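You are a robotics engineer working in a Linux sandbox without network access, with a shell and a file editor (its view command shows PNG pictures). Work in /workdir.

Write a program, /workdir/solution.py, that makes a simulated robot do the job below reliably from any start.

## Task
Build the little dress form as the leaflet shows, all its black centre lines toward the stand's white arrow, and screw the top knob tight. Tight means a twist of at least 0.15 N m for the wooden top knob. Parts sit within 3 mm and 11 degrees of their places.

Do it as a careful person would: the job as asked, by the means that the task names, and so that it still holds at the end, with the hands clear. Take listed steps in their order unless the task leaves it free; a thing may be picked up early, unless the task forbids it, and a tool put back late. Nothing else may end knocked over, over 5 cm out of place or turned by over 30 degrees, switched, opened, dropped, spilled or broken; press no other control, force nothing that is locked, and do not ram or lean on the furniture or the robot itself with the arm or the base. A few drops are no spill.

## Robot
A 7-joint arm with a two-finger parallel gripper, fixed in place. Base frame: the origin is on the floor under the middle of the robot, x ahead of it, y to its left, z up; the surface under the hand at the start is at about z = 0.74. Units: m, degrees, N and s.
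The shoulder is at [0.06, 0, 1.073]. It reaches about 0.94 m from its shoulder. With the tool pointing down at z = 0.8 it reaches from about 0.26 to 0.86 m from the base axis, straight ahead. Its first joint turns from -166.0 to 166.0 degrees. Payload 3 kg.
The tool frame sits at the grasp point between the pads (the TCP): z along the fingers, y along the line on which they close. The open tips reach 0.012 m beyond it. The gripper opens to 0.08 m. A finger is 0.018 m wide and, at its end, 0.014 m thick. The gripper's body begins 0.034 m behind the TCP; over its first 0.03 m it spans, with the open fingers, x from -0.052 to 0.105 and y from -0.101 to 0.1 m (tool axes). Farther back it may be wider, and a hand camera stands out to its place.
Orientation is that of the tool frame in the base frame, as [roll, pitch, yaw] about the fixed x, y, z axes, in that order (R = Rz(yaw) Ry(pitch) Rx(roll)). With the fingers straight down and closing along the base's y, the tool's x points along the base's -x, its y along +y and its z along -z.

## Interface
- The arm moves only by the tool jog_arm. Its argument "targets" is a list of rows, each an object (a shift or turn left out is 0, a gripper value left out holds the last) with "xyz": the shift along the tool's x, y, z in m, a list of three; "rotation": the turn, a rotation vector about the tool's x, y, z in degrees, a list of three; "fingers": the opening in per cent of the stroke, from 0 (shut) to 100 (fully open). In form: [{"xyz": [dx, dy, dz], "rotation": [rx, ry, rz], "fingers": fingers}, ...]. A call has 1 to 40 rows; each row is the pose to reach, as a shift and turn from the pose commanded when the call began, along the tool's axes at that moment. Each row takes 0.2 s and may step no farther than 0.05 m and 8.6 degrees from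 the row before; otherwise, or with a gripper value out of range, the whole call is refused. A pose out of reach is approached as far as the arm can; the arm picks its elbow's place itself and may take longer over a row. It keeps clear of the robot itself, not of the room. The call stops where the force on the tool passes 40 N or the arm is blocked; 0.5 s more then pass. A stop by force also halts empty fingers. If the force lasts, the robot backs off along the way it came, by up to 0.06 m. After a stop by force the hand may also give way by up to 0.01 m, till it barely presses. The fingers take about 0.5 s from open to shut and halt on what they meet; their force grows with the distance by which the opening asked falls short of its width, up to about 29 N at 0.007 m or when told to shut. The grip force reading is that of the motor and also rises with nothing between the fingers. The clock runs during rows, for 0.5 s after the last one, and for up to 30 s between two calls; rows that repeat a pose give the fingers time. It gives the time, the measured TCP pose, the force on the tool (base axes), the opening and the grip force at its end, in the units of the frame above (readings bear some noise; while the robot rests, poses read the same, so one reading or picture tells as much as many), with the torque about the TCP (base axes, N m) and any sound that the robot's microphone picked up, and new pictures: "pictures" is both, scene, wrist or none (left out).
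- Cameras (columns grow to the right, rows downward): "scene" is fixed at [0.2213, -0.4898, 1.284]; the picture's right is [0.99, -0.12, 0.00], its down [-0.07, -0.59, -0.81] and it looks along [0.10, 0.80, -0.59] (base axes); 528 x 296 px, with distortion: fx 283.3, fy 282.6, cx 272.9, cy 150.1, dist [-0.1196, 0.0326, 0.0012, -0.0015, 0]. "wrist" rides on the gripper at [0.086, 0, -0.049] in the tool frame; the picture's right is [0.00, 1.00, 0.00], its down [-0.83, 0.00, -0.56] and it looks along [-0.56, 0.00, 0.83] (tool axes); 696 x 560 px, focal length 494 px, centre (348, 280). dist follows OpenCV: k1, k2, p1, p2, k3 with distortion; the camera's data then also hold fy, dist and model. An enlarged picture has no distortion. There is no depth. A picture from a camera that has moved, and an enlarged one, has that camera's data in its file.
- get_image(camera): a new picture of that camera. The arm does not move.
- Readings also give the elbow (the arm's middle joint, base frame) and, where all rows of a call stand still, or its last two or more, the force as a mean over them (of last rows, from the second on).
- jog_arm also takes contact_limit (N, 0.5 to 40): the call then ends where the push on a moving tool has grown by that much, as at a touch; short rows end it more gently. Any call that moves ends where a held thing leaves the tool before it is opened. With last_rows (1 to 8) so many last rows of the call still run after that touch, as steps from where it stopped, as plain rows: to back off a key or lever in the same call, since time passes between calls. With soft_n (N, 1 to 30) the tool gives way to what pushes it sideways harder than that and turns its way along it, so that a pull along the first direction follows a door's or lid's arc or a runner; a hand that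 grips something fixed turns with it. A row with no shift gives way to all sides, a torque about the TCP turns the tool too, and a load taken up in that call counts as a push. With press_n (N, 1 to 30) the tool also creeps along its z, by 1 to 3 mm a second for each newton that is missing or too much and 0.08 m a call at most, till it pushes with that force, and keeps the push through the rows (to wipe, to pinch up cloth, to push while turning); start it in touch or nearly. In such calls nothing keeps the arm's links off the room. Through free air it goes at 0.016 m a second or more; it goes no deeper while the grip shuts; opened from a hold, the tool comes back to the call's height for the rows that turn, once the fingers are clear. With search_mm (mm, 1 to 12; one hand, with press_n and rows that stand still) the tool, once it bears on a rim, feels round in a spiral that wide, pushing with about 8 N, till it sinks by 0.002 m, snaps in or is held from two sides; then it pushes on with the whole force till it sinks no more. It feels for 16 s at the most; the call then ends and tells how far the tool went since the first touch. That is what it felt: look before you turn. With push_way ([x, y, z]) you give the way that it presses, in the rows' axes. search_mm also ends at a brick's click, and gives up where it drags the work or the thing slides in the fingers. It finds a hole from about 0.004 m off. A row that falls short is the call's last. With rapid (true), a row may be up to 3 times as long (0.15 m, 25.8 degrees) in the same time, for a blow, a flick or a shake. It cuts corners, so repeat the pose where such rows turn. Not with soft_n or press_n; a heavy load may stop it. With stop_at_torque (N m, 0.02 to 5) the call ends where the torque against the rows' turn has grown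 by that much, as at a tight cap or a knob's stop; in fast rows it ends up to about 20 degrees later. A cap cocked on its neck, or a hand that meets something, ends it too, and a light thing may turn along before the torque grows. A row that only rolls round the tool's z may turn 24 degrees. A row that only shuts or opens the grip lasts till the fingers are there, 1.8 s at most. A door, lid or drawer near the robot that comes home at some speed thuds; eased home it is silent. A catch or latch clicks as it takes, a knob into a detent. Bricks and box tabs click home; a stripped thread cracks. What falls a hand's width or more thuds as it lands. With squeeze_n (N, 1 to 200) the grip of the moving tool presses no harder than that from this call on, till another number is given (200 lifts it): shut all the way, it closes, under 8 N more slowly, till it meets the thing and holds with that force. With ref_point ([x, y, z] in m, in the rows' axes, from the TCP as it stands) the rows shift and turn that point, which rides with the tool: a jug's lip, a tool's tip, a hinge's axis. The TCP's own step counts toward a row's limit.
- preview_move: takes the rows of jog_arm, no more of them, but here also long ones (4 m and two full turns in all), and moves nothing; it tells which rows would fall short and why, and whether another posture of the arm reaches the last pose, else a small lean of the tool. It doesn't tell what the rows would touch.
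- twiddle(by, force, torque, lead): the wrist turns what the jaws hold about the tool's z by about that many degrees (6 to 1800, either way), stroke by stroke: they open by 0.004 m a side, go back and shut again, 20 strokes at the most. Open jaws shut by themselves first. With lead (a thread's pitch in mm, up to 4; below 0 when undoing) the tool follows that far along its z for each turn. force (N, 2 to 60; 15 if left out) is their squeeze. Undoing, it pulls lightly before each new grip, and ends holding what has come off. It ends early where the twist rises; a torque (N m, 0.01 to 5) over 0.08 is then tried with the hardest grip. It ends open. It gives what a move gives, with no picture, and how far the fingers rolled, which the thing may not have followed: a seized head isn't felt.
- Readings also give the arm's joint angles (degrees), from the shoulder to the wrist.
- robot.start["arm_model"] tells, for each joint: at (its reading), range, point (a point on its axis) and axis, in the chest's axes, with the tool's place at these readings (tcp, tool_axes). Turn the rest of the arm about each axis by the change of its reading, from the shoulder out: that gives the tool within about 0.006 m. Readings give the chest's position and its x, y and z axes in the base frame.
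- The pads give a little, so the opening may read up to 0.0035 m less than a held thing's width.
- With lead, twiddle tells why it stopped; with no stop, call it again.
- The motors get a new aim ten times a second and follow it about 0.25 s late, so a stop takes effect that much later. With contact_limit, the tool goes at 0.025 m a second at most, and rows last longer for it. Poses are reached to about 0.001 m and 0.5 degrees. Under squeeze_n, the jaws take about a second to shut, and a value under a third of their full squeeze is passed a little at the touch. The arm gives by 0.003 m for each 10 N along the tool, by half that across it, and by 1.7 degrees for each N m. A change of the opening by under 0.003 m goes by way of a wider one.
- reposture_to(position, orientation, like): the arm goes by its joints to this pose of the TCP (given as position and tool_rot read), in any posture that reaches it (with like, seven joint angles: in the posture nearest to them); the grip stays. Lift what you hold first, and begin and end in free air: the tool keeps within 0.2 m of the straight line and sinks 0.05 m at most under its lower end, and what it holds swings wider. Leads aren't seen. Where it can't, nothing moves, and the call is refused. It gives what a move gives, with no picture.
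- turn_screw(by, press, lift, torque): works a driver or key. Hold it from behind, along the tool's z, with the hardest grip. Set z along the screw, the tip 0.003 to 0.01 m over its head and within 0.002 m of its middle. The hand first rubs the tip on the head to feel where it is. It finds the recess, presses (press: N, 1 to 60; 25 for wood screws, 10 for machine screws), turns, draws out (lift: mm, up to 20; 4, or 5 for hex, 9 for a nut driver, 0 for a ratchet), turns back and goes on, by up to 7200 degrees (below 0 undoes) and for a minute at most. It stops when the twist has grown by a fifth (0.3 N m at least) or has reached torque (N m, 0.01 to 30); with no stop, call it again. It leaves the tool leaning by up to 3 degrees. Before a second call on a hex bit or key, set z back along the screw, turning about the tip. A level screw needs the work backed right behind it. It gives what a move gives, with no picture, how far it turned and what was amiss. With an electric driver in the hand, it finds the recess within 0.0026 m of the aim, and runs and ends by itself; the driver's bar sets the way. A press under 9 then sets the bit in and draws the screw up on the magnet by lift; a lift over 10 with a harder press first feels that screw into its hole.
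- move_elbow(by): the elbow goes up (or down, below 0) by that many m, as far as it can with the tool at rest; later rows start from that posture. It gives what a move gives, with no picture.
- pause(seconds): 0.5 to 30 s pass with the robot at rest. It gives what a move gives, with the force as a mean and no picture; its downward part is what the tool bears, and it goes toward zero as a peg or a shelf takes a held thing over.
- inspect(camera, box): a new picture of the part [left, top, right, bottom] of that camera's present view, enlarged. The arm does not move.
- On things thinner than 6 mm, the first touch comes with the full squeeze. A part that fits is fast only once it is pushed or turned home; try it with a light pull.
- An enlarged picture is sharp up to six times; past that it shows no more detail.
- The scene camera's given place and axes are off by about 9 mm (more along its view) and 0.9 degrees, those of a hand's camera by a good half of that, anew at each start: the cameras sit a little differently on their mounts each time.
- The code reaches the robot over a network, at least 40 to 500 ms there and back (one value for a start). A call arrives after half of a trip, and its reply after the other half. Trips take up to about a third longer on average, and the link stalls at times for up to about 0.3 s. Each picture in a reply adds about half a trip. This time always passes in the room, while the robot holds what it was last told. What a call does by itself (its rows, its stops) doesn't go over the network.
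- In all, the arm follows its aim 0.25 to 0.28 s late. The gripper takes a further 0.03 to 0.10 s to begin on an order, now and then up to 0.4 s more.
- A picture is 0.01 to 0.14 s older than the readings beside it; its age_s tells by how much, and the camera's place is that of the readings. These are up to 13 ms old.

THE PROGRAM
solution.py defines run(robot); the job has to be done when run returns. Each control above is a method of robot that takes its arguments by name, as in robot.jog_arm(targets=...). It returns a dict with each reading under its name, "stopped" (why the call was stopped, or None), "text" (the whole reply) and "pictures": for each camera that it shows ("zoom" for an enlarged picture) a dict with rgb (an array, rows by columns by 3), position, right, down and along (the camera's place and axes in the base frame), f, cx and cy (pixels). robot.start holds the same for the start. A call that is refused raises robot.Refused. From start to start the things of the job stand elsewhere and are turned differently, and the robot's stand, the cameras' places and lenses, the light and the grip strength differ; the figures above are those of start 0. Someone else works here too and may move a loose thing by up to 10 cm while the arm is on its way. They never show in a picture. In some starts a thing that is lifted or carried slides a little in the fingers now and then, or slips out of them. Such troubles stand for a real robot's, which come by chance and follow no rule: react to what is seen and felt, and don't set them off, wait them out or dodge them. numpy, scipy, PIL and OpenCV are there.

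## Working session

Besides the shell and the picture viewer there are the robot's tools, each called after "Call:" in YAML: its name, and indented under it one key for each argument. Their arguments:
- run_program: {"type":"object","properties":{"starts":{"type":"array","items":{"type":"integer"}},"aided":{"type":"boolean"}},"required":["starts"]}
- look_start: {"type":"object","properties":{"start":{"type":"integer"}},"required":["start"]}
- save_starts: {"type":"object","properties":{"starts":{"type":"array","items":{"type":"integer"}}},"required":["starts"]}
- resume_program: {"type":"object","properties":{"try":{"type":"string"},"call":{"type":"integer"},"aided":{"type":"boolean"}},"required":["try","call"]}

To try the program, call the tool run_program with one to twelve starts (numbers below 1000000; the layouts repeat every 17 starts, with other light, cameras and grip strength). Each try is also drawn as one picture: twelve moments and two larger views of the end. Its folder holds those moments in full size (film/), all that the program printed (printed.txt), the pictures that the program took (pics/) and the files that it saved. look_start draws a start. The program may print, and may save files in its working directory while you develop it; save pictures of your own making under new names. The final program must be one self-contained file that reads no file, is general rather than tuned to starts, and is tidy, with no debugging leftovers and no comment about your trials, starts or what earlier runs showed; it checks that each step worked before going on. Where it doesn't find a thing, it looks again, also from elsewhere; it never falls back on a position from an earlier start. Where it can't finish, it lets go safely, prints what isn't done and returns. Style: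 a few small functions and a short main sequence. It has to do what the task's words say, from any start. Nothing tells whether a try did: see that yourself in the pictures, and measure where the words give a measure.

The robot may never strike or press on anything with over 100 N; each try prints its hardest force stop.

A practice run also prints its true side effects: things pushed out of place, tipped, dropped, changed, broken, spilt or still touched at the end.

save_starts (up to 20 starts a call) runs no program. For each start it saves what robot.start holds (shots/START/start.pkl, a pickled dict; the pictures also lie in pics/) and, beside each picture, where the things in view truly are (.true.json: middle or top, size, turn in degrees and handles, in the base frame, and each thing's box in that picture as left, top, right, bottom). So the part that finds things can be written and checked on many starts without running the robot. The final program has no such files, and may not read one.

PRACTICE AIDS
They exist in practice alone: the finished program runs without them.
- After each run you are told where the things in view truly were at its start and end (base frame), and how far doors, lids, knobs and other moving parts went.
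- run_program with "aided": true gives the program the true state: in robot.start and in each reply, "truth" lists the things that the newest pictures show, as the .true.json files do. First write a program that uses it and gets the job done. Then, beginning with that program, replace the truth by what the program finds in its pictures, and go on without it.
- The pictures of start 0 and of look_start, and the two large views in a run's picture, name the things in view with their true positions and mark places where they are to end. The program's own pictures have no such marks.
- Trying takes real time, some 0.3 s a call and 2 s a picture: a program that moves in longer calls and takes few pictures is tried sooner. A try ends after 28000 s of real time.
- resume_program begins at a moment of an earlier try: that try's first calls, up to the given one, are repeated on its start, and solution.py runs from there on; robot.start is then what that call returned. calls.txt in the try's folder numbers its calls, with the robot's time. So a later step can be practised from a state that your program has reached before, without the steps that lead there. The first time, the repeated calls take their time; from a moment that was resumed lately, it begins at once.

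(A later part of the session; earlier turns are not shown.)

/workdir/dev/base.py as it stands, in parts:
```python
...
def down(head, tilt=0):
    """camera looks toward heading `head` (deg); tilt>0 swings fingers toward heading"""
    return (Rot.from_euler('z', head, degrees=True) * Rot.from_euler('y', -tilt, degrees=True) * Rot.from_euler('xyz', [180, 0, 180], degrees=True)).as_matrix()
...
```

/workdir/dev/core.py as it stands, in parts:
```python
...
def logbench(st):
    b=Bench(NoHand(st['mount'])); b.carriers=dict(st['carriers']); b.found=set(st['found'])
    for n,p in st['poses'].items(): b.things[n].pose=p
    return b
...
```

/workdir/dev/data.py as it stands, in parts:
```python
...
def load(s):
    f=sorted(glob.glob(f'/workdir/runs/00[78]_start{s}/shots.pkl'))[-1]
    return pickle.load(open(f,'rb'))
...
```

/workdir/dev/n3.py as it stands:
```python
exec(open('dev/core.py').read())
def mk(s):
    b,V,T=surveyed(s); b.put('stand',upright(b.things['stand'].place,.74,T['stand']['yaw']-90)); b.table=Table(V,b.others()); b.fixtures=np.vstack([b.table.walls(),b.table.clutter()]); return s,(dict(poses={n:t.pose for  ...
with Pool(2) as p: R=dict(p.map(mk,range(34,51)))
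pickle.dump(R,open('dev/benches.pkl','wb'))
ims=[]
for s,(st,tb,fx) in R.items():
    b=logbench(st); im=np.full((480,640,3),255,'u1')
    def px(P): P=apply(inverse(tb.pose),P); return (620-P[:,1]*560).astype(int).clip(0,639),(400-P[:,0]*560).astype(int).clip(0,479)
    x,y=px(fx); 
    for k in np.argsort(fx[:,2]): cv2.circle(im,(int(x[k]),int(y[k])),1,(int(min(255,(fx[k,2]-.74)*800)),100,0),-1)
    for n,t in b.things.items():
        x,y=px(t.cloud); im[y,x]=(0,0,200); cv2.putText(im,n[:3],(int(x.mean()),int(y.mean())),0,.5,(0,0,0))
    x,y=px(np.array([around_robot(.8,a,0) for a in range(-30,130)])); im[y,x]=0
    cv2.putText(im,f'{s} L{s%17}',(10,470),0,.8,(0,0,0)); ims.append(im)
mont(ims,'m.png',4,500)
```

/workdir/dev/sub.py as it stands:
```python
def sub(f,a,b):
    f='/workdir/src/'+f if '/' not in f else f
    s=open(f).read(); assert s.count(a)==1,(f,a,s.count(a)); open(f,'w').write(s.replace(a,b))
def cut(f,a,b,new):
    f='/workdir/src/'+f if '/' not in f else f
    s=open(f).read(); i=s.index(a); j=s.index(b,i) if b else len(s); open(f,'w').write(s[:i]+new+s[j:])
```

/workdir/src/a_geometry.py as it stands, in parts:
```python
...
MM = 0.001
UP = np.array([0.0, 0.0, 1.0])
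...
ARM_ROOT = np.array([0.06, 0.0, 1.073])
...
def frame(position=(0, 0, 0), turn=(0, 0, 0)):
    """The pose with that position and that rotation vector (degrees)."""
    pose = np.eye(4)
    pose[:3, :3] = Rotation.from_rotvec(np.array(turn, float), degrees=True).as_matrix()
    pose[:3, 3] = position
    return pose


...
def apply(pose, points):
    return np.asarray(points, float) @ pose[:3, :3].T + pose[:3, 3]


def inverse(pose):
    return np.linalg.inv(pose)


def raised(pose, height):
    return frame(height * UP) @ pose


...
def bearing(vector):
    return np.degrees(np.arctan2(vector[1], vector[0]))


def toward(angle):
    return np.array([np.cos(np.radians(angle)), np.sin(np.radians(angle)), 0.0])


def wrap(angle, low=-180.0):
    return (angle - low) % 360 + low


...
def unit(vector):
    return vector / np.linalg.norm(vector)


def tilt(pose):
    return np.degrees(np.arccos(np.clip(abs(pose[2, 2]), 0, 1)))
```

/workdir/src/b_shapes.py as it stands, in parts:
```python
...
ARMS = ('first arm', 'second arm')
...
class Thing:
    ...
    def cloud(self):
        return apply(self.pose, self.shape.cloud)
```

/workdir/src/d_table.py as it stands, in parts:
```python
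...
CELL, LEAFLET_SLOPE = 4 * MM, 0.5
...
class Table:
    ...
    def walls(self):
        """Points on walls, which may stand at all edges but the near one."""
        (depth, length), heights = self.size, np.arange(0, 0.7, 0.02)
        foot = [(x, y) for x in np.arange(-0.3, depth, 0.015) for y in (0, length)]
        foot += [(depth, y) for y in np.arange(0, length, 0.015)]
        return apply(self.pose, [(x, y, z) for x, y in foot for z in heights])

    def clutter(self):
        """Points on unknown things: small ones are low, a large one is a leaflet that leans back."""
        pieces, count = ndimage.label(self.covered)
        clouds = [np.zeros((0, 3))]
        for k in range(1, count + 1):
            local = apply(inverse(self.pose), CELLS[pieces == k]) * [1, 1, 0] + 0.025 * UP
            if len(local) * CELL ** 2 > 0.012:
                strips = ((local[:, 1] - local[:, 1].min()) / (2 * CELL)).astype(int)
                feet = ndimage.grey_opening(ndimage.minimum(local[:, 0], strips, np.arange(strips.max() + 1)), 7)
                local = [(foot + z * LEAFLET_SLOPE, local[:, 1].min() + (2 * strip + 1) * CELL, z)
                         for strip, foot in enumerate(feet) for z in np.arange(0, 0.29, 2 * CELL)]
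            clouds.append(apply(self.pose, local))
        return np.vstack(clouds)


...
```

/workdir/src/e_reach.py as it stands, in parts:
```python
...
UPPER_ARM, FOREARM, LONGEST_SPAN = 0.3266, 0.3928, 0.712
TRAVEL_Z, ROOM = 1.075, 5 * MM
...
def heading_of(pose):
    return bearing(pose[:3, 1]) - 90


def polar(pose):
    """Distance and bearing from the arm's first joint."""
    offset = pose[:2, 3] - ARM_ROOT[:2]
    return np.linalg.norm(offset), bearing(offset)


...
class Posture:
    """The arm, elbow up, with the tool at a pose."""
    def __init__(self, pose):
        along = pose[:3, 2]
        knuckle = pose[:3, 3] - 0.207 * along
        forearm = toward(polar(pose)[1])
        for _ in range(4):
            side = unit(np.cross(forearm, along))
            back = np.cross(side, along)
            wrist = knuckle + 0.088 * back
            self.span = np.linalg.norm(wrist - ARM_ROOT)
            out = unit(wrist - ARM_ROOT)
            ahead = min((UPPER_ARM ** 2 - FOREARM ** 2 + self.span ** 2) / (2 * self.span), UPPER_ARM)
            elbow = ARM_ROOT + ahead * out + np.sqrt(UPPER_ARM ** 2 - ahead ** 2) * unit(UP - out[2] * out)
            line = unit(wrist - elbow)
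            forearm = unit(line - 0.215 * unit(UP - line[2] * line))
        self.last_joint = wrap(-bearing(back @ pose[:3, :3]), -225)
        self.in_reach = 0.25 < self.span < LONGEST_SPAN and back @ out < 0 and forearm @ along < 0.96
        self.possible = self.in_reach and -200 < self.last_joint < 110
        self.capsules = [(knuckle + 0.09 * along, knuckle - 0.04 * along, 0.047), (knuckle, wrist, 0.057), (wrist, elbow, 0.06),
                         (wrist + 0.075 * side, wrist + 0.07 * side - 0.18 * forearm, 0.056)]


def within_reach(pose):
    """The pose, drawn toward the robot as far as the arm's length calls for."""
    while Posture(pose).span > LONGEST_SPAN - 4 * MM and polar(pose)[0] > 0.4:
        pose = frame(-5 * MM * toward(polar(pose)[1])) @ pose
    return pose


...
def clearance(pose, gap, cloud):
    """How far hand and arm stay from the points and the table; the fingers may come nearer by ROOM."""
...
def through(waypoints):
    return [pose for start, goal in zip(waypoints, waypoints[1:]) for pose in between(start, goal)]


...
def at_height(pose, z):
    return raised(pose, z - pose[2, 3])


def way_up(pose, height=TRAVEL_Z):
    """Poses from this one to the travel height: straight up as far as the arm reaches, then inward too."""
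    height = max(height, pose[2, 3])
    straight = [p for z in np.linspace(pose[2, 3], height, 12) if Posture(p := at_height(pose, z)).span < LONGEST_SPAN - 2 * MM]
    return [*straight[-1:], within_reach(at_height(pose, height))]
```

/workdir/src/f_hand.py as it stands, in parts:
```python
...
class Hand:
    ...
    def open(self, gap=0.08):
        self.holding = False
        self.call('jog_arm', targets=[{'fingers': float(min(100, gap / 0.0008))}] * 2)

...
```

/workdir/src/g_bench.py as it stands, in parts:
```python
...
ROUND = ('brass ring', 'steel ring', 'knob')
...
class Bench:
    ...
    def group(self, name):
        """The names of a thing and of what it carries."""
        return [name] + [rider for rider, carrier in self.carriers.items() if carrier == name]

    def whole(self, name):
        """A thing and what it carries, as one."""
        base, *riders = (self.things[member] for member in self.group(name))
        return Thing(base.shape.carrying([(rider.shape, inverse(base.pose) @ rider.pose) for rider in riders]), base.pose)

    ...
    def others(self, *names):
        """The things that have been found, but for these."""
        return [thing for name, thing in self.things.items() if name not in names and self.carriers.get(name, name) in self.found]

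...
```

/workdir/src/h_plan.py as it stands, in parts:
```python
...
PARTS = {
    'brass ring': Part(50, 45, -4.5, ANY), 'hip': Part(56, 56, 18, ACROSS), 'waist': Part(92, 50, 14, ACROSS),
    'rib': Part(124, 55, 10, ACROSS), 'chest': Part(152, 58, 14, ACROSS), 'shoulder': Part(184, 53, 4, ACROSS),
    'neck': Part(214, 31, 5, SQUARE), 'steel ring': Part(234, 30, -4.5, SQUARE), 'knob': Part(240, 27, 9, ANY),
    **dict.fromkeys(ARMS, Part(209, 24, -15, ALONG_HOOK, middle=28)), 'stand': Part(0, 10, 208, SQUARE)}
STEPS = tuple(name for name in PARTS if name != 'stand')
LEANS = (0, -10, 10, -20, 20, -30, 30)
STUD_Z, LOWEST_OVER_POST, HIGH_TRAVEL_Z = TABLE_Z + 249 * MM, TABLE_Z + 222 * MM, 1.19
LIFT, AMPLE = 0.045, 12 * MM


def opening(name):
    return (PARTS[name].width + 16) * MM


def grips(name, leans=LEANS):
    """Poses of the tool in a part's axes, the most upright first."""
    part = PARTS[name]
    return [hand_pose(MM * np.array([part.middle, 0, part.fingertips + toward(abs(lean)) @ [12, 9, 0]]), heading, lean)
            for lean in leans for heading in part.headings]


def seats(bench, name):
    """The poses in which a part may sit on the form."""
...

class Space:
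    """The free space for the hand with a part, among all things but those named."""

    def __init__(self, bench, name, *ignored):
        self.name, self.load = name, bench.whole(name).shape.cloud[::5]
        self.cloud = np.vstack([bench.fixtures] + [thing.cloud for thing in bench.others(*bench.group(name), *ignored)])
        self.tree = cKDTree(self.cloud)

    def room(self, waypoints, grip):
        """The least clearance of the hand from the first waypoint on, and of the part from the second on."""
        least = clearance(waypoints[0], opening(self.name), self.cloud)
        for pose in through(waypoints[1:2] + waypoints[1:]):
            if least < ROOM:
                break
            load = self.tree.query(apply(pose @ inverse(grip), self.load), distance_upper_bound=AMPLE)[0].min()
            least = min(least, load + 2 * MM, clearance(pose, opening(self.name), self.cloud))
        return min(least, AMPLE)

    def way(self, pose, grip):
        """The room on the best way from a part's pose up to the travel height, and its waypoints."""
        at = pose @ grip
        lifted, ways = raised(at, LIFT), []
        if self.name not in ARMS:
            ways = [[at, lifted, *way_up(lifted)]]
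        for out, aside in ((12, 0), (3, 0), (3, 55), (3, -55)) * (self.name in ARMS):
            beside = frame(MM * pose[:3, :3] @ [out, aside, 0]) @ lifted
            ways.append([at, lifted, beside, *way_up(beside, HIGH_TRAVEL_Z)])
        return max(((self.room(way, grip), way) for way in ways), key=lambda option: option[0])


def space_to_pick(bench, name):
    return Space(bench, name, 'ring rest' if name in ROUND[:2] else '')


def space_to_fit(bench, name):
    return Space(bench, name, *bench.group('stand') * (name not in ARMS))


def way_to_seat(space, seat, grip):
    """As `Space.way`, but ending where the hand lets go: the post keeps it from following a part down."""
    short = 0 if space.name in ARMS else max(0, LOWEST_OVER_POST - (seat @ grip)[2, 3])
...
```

```bash
cd /workdir && python3 - <<'E'
exec(open('dev/sub.py').read())
cut('e_reach.py',"        along = pose[:3, 2]\n","def within_reach","""        along, outward = pose[:3, 2], toward(polar(pose)[1])
        knuckle, forearm = pose[:3, 3] - 0.207 * along, outward
        crossing = np.cross(np.eye(3), -along)
        for _ in range(3):
            side = unit(crossing @ (forearm + outward * forearm[2] ** 4))
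            back = crossing @ side
            wrist = knuckle + 0.088 * back
            self.span = np.linalg.norm(wrist - ARM_ROOT)
            out = (wrist - ARM_ROOT) / self.span
            ahead = min((UPPER_ARM ** 2 - FOREARM ** 2 + self.span ** 2) / (2 * self.span), UPPER_ARM)
            elbow = ARM_ROOT + ahead * out + np.sqrt(max(0, UPPER_ARM ** 2 - ahead ** 2)) * unit(UP - out[2] * out)
            line = unit(wrist - elbow)
            forearm = unit(line - 0.215 * unit(UP - line[2] * line))
        self.last_joint = wrap(-bearing(back @ pose[:3, :3]), -225)
        self.possible = 0.25 < self.span < LONGEST_SPAN and forearm @ back < 0.4 and -200 < self.last_joint < 110
        self.capsules = [(knuckle + 0.09 * along, knuckle - 0.04 * along, 0.047), (knuckle, wrist, 0.057), (wrist, elbow, 0.06),
                         (wrist + 0.075 * side, wrist + 0.07 * side - 0.18 * forearm, 0.056)]


""")
sub('d_table.py',"np.arange(0, 0.29, 2 * CELL)","np.arange(0, 0.28, 2 * CELL)")
sub('d_table.py',"(depth, length), heights = self.size, np.arange(0, 0.7, 0.02)","(depth, length), heights = self.size, np.arange(0, 0.7, 0.025)")
cut('h_plan.py',"class Space:",None,'''class Space:
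    """The free space for the hand with a part, among all things but those named."""

    def __init__(self, bench, name, *ignored):
        self.name, self.load = name, bench.whole(name).shape.cloud[::5]
        self.cloud = np.vstack([bench.fixtures] + [thing.cloud for thing in bench.others(*bench.group(name), *ignored)])
        self.tree = cKDTree(self.cloud)

    def is_clear(self, waypoints, grip, need):
        """Whether the hand has that much room from the first waypoint on, and the part from the second on."""
        if not Posture(waypoints[0]).possible:
            return False
        near = self.cloud[np.abs(self.cloud[:, :2] - waypoints[0][:2, 3]).max(1) < 0.3]
        return clearance(waypoints[0], opening(self.name), near) >= need and all(
            clearance(pose, opening(self.name), near) >= need
            and self.tree.query(apply(pose @ inverse(grip), self.load), distance_upper_bound=need)[0].min() >= need - 2 * MM
            for pose in through(waypoints[1:2] + waypoints[1:]))

    def way(self, pose, grip, need):
        """Waypoints from the grip on a part at that pose up to the travel height; None if there is no room."""
        at = pose @ grip
        for step in SIDESTEPS if self.name in ARMS else [(0, 0)]:
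            lifted = raised(at, LIFT)
            beside = frame(MM * pose[:3, :2] @ step) @ lifted
            if self.is_clear([at, lifted + beside - lifted], grip, need):
                way = [at, lifted, beside, *way_up(beside, HIGH_TRAVEL_Z if self.name in ARMS else TRAVEL_Z)]
                if self.is_clear([at, *way[2:]], grip, need):
                    return way
        return None


def space_to_pick(bench, name):
    return Space(bench, name, 'ring rest' if name in ROUND[:2] else None)


def space_to_fit(bench, name):
    return Space(bench, name, *([] if name in ARMS else bench.group('stand')))


def way_to_seat(space, seat, grip, need):
    """The way from where the hand lets go; the post keeps it from following a part all the way down."""
    if space.name == 'knob' and tilt(grip) > 1:
        return None
    short = 0 if space.name in ARMS else max(0, LOWEST_OVER_POST - (seat @ grip)[2, 3])
    return space.way(raised(seat, short), grip, need)


def fittings(bench, name, pose):
    """The grips with which a part can be picked up at that pose and also fitted, best first, with both ways."""
    pick, fit = space_to_pick(bench, name), space_to_fit(bench, name)
    for need, leans in COMPROMISES:
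        for grip in grips(name, leans):
            if way_out := pick.way(pose, grip, need):
                for seat in seats(bench, name):
                    if way_in := way_to_seat(fit, seat, grip, need):
                        yield Plan(grip, way_out, way_in)
                        break
''')
sub('h_plan.py',"LEANS = (0, -10, 10, -20, 20, -30, 30)\n","LEANS = (0, -8, 8, -15, 15, -22, 22, -30, 30)\nCOMPROMISES = ((12 * MM, LEANS[:3]), (8 * MM, LEANS[:5]), (ROOM, LEANS))\nSIDESTEPS = ((12, 0), (2, 0), (2, 55), (2, -55))\n")
sub('h_plan.py',"LIFT, AMPLE = 0.045, 12 * MM\n","LIFT = 0.045\n\n\n@dataclass\nclass Plan:\n    grip: np.ndarray\n    way_out: list\n    way_in: list\n")
sub('h_plan.py',"lifted + beside - lifted","beside")
E
cat > dev/n4.py <<'E'
exec(open('dev/core.py').read())
R=pickle.load(open('dev/benches.pkl','rb'))
def bench_of(s):
    st,tb,fx=R[s]; b=logbench(st); b.table=tb; b.fixtures=fx; return b
def one(s):
    b=bench_of(s); o=[]; t0=time.time()
    for n in STEPS:
        p=next(fittings(b,n,b.things[n].pose),None)
        if p is None:
            pk=space_to_pick(b,n); ft=space_to_fit(b,n)
            A=sum(bool(pk.way(b.things[n].pose,g,ROOM)) for g in grips(n)); B=sum(bool(way_to_seat(ft,s_,g,ROOM)) for g in grips(n) for s_ in seats(b,n)[:1])
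            o.append(f'[{n} pick {A} fit {B}]'); seat=seats(b,n)[0]
        else:
            seat=p.way_in[0]@inverse(p.grip); seat=seat if n in ARMS else at_height(seat,.74+PARTS[n].seat*MM)
            if tilt(p.grip)>1 or n in ARMS: o.append(f'{n[:6]}:{-np.degrees(np.arcsin(p.grip[2,0])):.0f}'+(f'h{heading_of(p.grip):.0f}' if n in ARMS else ''))
        b.things[n].pose=seat; b.carriers[n]='stand'
    print(s,f'L{s%17} {time.time()-t0:.0f}s',' '.join(o),flush=True)
if __name__=='__main__':
  with Pool(2) as p: p.map(one,range(34,51),1)
E
python3 dev/m8.py | head -3; python3 dev/n3.py; time python3 dev/n4.py
```

```text
16.1 15.6 [-0.01  -0.02   1.391] [-0.0083, -0.0165, 1.3906] 0.33839845806357977 True 0.0
77.0 77.4 [0.286 0.077 1.296] [0.2834, 0.086, 1.2958] 0.6032484099650048 True -49.125544600038836
21.3 14 [ 0.007 -0.041  1.393] [-0.0199, -0.007, 1.3942] 0.3077004681982229 True 16.406981075957134
34 L0 4s should:-8 first :8h-180 second:8h28
35 L1 5s brass :-8 [chest pick 0 fit 18] first :8h-180 [second arm pick 6 fit 28]
37 L3 4s [shoulder pick 0 fit 18] first :8h-180 second:8h-180
38 L4 3s first :8h-180 second:8h-180
39 L5 8s [waist pick 2 fit 9] [shoulder pick 0 fit 9] [knob pick 53 fit 20] first :8h-180 [second arm pick 10 fit 16]
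40 L6 5s first :8h28 second:8h-180
41 L7 4s brass :-8 waist:-8 steel :-15 first :8h-180 second:8h-28
36 L2 30s brass :-8 hip:8 [waist pick 13 fit 4] rib:8 [chest pick 9 fit 4] should:8 neck:8 steel :-8 [knob pick 182 fit 0] first :8h-180 [second arm pick 87 fit 0]
43 L9 7s chest:22 [shoulder pick 0 fit 14] first :8h-180 second:8h-28
42 L8 21s brass :-15 hip:15 waist:15 rib:15 chest:15 [shoulder pick 14 fit 3] neck:15 [steel ring pick 0 fit 3] [knob pick 56 fit 0] first :8h-180 [second arm pick 40 fit 0]
44 L10 11s [knob pick 2 fit 21] [first arm pick 2 fit 31] second:15h-195
45 L11 4s waist:8 first :8h-180 second:8h-180
46 L12 5s first :8h28 second:8h-180
48 L14 3s [waist pick 0 fit 9] first :8h-180 second:15h-195
47 L13 9s first :15h-195 second:8h28
49 L15 4s [shoulder pick 0 fit 18] first :8h-180 second:8h-180
50 L16 7s rib:-8 first :8h-180 second:8h28
real	1m11.254s
user	2m11.594s
sys	0m2.447s
```

```bash
cd /workdir && cat > dev/n5.py <<'E'
exec(open('dev/n4.py').read().split('def one')[0])
def best(f):
    r=0
    for need in (2,4,6,8,12):
        if not f(need*MM): break
        r=need
    return r
def one(a):
    s,n=a
    b=bench_of(s); out=[]
    for m in STEPS[:9]: b.things[m].pose=seats(b,m)[0]; b.carriers[m]='stand'
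    pk=space_to_pick(b,n); ft=space_to_fit(b,n); out.append(f'{s} {n} r={polar(b.things[n].pose)[0]:.3f}')
    H=(0,15,-15,28,-28,34,-34,180,165,195,152,208,146,214); out.append('     '+' '.join(f'{h:8}' for h in H))
    for lean in (-22,-15,-11,-8,-4,0,4,8,11,15,22):
        o=[]
        for h in H:
            PARTS[n].headings=(h,); g=grips(n,[lean])[0]
            o.append(f"{best(lambda x:pk.way(b.things[n].pose,g,x)):2}/"+','.join(f"{best(lambda x:way_to_seat(ft,q,g,x)):2}" for q in seats(b,n)))
        out.append(f'{lean:4} '+' '.join(o))
    return '\n'.join(out)
with Pool(2) as p: print('\n'.join(p.map(one,[(35,'second arm'),(35,'first arm'),(39,'second arm'),(44,'first arm')],1)))
E
time python3 dev/n5.py
```

```text
35 second arm r=0.841
            0       15      -15       28      -28       34      -34      180      165      195      152      208      146      214
 -22  0/ 0,12  0/ 0, 0  0/ 0, 8  0/ 6, 0  0/ 6, 6  0/ 0, 0  0/ 0, 0  0/ 0, 0  0/ 0, 0  0/ 0, 0  0/ 0, 0  4/ 0, 0  0/ 0, 0  0/ 0, 0
 -15  0/ 4, 4  0/ 4, 0  0/ 4, 4  0/ 6, 0  0/ 6, 6  0/ 4, 0  0/ 4, 4  0/ 0, 0  0/ 0, 0  0/ 0, 0  0/ 0, 0  0/ 0, 0  0/ 0, 0  0/ 0, 0
 -11  0/ 0, 0  0/ 0, 0  0/ 0, 0  0/ 4, 0  0/ 4, 4  0/ 0, 0  0/ 0, 0  0/ 0, 0  0/ 0, 0  0/ 0, 0  0/ 0, 0  0/ 0, 0  0/ 0, 0  0/ 0, 0
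  -8  0/ 0, 0  0/ 0, 0  0/ 0, 0  0/ 2, 0  0/ 2, 2  0/ 4, 0  0/ 4, 4  0/ 0, 0  0/ 0, 0  0/ 0, 0  0/ 0, 0  0/ 0, 0  0/ 0, 0  0/ 0, 0
  -4  0/ 0, 0  0/ 0, 0  0/ 0, 0  0/ 2, 0  0/ 2, 2  0/ 4, 0  0/ 4, 4  0/ 0, 0  0/ 0, 0  0/ 0, 0  0/ 0, 0  0/ 0, 0  0/ 0, 0  0/ 0, 0
   0  0/ 0, 0  0/ 0, 0  0/ 0, 0  0/ 2, 0  0/ 2, 2  0/ 6, 0  0/ 6, 6  0/ 2, 2  0/ 0, 0  0/ 0, 0  0/ 0, 0  0/ 0, 0  0/ 0, 0  0/ 0, 0
   4  0/ 0, 0  0/ 0, 0  0/ 0, 0  0/ 4, 0  0/ 4, 4  0/ 6, 0  0/ 6, 6  0/ 6, 6  0/ 4, 4  0/ 4, 4  0/ 0, 0  0/ 0, 0  0/ 0, 0  0/ 0, 0
   8  0/ 0, 0  0/ 0, 0  0/ 0, 0  0/ 6, 0  0/ 6, 6  0/ 6, 0  0/ 6, 6  0/ 8, 8  0/ 6, 6  0/ 6, 6  0/ 2, 2  0/ 0, 2  0/ 0, 0  0/ 0, 0
  11  0/ 0, 0  0/ 0, 0  0/ 0, 0  0/ 6, 0  0/ 6, 6  0/ 8, 0  0/ 8, 8  0/12,12  0/ 8, 8  0/ 8, 8  0/ 4, 4  0/ 0, 4  0/ 0, 0  0/ 0, 0
  15  0/ 0, 0  0/ 0, 0  0/ 0, 0  0/ 6, 0  0/ 6, 6  0/ 8, 0  0/ 8, 8  0/12,12  0/ 8, 8  0/ 8, 8  0/ 6, 6  0/ 0, 6  0/ 4, 4  0/ 0, 4
  22  0/ 0, 0  0/ 0, 0  0/ 0, 0  4/ 2, 0  0/ 2, 2  0/ 0, 0  0/ 0, 0  0/ 0,12  0/ 0, 8  0/ 0, 8  0/ 6, 6  0/ 0, 6  0/ 0, 0  0/ 0, 0
35 first arm r=0.821
            0       15      -15       28      -28       34      -34      180      165      195      152      208      146      214
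 -22 12/ 0,12  8/ 0, 0  8/ 0, 8  6/ 6, 0  6/ 6, 6  0/ 0, 0  0/ 0, 0  0/ 0, 0  0/ 0, 0  0/ 0, 0  0/ 0, 0  0/ 0, 0  0/ 0, 0  0/ 0, 0
 -15 12/ 4, 4  8/ 4, 0  8/ 4, 4  6/ 6, 0  6/ 6, 6  0/ 4, 0  0/ 4, 4  0/ 0, 0  0/ 0, 0  0/ 0, 0  0/ 0, 0  0/ 0, 0  0/ 0, 0  0/ 0, 0
 -11 12/ 0, 0  8/ 0, 0  8/ 0, 0  6/ 4, 0  6/ 4, 4  0/ 0, 0  0/ 0, 0  0/ 0, 0  0/ 0, 0  0/ 0, 0  0/ 0, 0  0/ 0, 0  0/ 0, 0  0/ 0, 0
  -8 12/ 0, 0  8/ 0, 0  8/ 0, 0  6/ 2, 0  6/ 2, 2  0/ 4, 0  0/ 4, 4  0/ 0, 0  0/ 0, 0  0/ 0, 0  0/ 0, 0  0/ 0, 0  0/ 0, 0  0/ 0, 0
  -4 12/ 0, 0  8/ 0, 0  8/ 0, 0  6/ 2, 0  6/ 2, 2  0/ 4, 0  0/ 4, 4  0/ 0, 0  0/ 0, 0  0/ 0, 0  0/ 0, 0  0/ 0, 0  0/ 0, 0  0/ 0, 0
   0 12/ 0, 0  8/ 0, 0  8/ 0, 0  6/ 2, 0  6/ 2, 2  0/ 6, 0  0/ 6, 6 12/ 2, 2  8/ 0, 0  8/ 0, 0  6/ 0, 0  6/ 0, 0  0/ 0, 0  0/ 0, 0
   4  0/ 0, 0  0/ 0, 0  0/ 0, 0  0/ 4, 0  0/ 4, 4  0/ 6, 0  0/ 6, 6 12/ 6, 6  8/ 4, 4  8/ 4, 4  6/ 0, 0  6/ 0, 0  0/ 0, 0  0/ 0, 0
   8  0/ 0, 0  0/ 0, 0  0/ 0, 0  0/ 6, 0  0/ 6, 6  0/ 6, 0  0/ 6, 6 12/ 8, 8  8/ 6, 6  8/ 6, 6  6/ 2, 2  6/ 0, 2  0/ 0, 0  0/ 0, 0
  11  0/ 0, 0  0/ 0, 0  0/ 0, 0  0/ 6, 0  0/ 6, 6  0/ 8, 0  0/ 8, 8 12/12,12  8/ 8, 8  8/ 8, 8  6/ 4, 4  6/ 0, 4  0/ 0, 0  0/ 0, 0
  15  0/ 0, 0  0/ 0, 0  0/ 0, 0  0/ 6, 0  0/ 6, 6  0/ 8, 0  0/ 8, 8 12/12,12  8/ 8, 8  8/ 8, 8  6/ 6, 6  6/ 0, 6  0/ 4, 4  0/ 0, 4
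  22  0/ 0, 0  0/ 0, 0  0/ 0, 0  0/ 2, 0  0/ 2, 2  0/ 0, 0  0/ 0, 0 12/ 0,12  8/ 0, 8  8/ 0, 8  6/ 6, 6  6/ 0, 6  0/ 0, 0  0/ 0, 0
39 second arm r=0.832
            0       15      -15       28      -28       34      -34      180      165      195      152      208      146      214
 -22  0/ 0,12  0/ 0, 8  0/ 8, 0  0/ 6, 6  0/ 6, 0  0/ 0, 0  0/ 0, 0  0/ 0, 0  0/ 0, 0  8/ 0, 0  0/ 0, 0  4/ 0, 0  0/ 0, 0  0/ 0, 0
 -15  0/ 0, 4  0/ 0, 4  0/ 4, 4  0/ 0, 6  0/ 6, 6  0/ 4, 4  0/ 4, 4  0/ 0, 0  0/ 0, 0  0/ 0, 0  0/ 0, 0  0/ 0, 0  0/ 0, 0  0/ 0, 0
 -11  0/ 0, 0  0/ 0, 0  0/ 0, 0  0/ 0, 4  0/ 4, 4  0/ 0, 0  0/ 0, 0  0/ 0, 0  0/ 0, 0  0/ 0, 0  0/ 0, 0  0/ 0, 0  0/ 0, 0  0/ 0, 0
  -8  0/ 0, 0  0/ 0, 0  0/ 0, 0  0/ 0, 2  0/ 2, 2  0/ 0, 4  0/ 4, 4  0/ 0, 0  0/ 0, 0  0/ 0, 0  0/ 0, 0  0/ 0, 0  0/ 0, 0  0/ 0, 0
  -4  0/ 0, 0  0/ 0, 0  0/ 0, 0  0/ 0, 2  0/ 2, 2  0/ 0, 4  0/ 4, 4  0/ 0, 0  0/ 0, 0  0/ 0, 0  0/ 0, 0  0/ 0, 0  0/ 0, 0  0/ 0, 0
   0  0/ 0, 0  0/ 0, 0  0/ 0, 0  0/ 0, 2  0/ 2, 2  0/ 0, 6  0/ 6, 6  0/ 2, 0  0/ 0, 0  0/ 0, 0  0/ 0, 0  0/ 0, 0  0/ 0, 0  0/ 0, 0
   4  0/ 0, 0  0/ 0, 0  0/ 0, 0  0/ 0, 4  0/ 4, 4  0/ 0, 6  0/ 6, 6  0/ 6, 0  0/ 4, 4  0/ 4, 0  0/ 0, 0  0/ 0, 0  0/ 0, 0  0/ 0, 0
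   8  0/ 0, 0  0/ 0, 0  0/ 0, 0  0/ 0, 6  0/ 6, 6  0/ 0, 6  0/ 6, 6  0/ 8, 0  0/ 6, 6  0/ 6, 0  0/ 2, 2  0/ 2, 0  0/ 0, 0  0/ 0, 0
  11  0/ 0, 0  0/ 0, 0  0/ 0, 0  0/ 0, 6  0/ 6, 6  0/ 0, 8  0/ 8, 8  0/12,12  0/ 8, 8  0/ 8, 0  0/ 4, 4  0/ 4, 0  0/ 0, 0  0/ 0, 0
  15  0/ 0, 0  0/ 0, 0  0/ 0, 0  0/ 0, 6  0/ 6, 6  0/ 0, 8  0/ 8, 8  0/12,12  0/ 8, 8  0/ 8, 0  0/ 6, 6  0/ 6, 0  0/ 4, 4  0/ 4, 0
  22  0/ 0, 0  8/ 0, 0  0/ 0, 0  4/ 0, 2  0/ 2, 2  0/ 0, 0  0/ 0, 0  0/12,12  0/ 8, 0  0/ 8, 0  0/ 6, 0  0/ 6, 0  0/ 0, 0  0/ 0, 0
44 first arm r=0.828
            0       15      -15       28      -28       34      -34      180      165      195      152      208      146      214
 -22  0/12,12  0/ 8, 0  0/ 8, 8  0/ 6, 0  0/ 6, 6  0/ 0, 0  0/ 0, 0  0/ 0, 0  0/ 0, 0  0/ 0, 0  0/ 0, 0  0/ 0, 0  0/ 0, 0  0/ 0, 0
 -15  0/ 4, 4  0/ 4, 4  0/ 4, 4  0/ 6, 0  0/ 6, 6  0/ 4, 0  0/ 4, 4  0/ 0, 0  0/ 0, 0  0/ 0, 0  0/ 0, 0  0/ 0, 0  0/ 0, 0  0/ 0, 0
 -11  0/ 0, 0  0/ 0, 0  0/ 0, 0  0/ 4, 4  0/ 4, 4  0/ 0, 0  0/ 0, 0  0/ 0, 0  0/ 0, 0  0/ 0, 0  0/ 0, 0  0/ 0, 0  0/ 0, 0  0/ 0, 0
  -8  0/ 0, 0  0/ 0, 0  0/ 0, 0  0/ 2, 2  0/ 2, 2  0/ 4, 4  0/ 4, 4  0/ 0, 0  0/ 0, 0  0/ 0, 0  0/ 0, 0  0/ 0, 0  0/ 0, 0  0/ 0, 0
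  -4  0/ 0, 0  0/ 0, 0  0/ 0, 0  0/ 2, 2  0/ 2, 2  0/ 4, 4  0/ 4, 4  0/ 0, 0  0/ 0, 0  0/ 0, 0  0/ 0, 0  0/ 0, 0  0/ 0, 0  0/ 0, 0
   0  0/ 0, 0  0/ 0, 0  0/ 0, 0  0/ 2, 2  0/ 2, 2  0/ 6, 6  0/ 6, 6  0/ 2, 2  0/ 0, 0  0/ 0, 0  0/ 0, 0  0/ 0, 0  0/ 0, 0  0/ 0, 0
   4  0/ 0, 0  0/ 0, 0  0/ 0, 0  0/ 4, 4  0/ 4, 4  0/ 6, 6  0/ 6, 6  0/ 6, 6  0/ 4, 4  0/ 4, 4  0/ 0, 0  0/ 0, 0  0/ 0, 0  0/ 0, 0
   8  0/ 0, 0  0/ 0, 0  0/ 0, 0  0/ 6, 6  0/ 6, 6  0/ 6, 6  0/ 6, 6  0/ 8, 8  0/ 6, 6  0/ 6, 6  0/ 0, 2  0/ 2, 2  0/ 0, 0  0/ 0, 0
  11  0/ 0, 0  0/ 0, 0  0/ 0, 0  0/ 6, 6  0/ 6, 6  0/ 8, 8  0/ 8, 0  0/12,12  0/ 8, 8  0/ 8, 8  0/ 0, 4  0/ 4, 4  0/ 0, 0  0/ 0, 0
  15  0/ 0, 0  0/ 0, 0  0/ 0, 0  0/ 6, 6  0/ 6, 6  0/ 8, 8  0/ 8, 0  0/12,12  0/ 8, 8  0/ 8, 8  0/ 0, 6  0/ 6, 0  0/ 0, 4  0/ 4, 0
  22  0/ 0, 0  0/ 0, 0  0/ 0, 0  0/ 2, 2  4/ 2, 2  0/ 0, 0  0/ 0, 0  0/12,12  0/ 8, 8  0/ 8, 0  0/ 0, 6  0/ 6, 0  0/ 0, 0  0/ 0, 0
real	0m31.348s
user	0m51.164s
sys	0m0.896s
```

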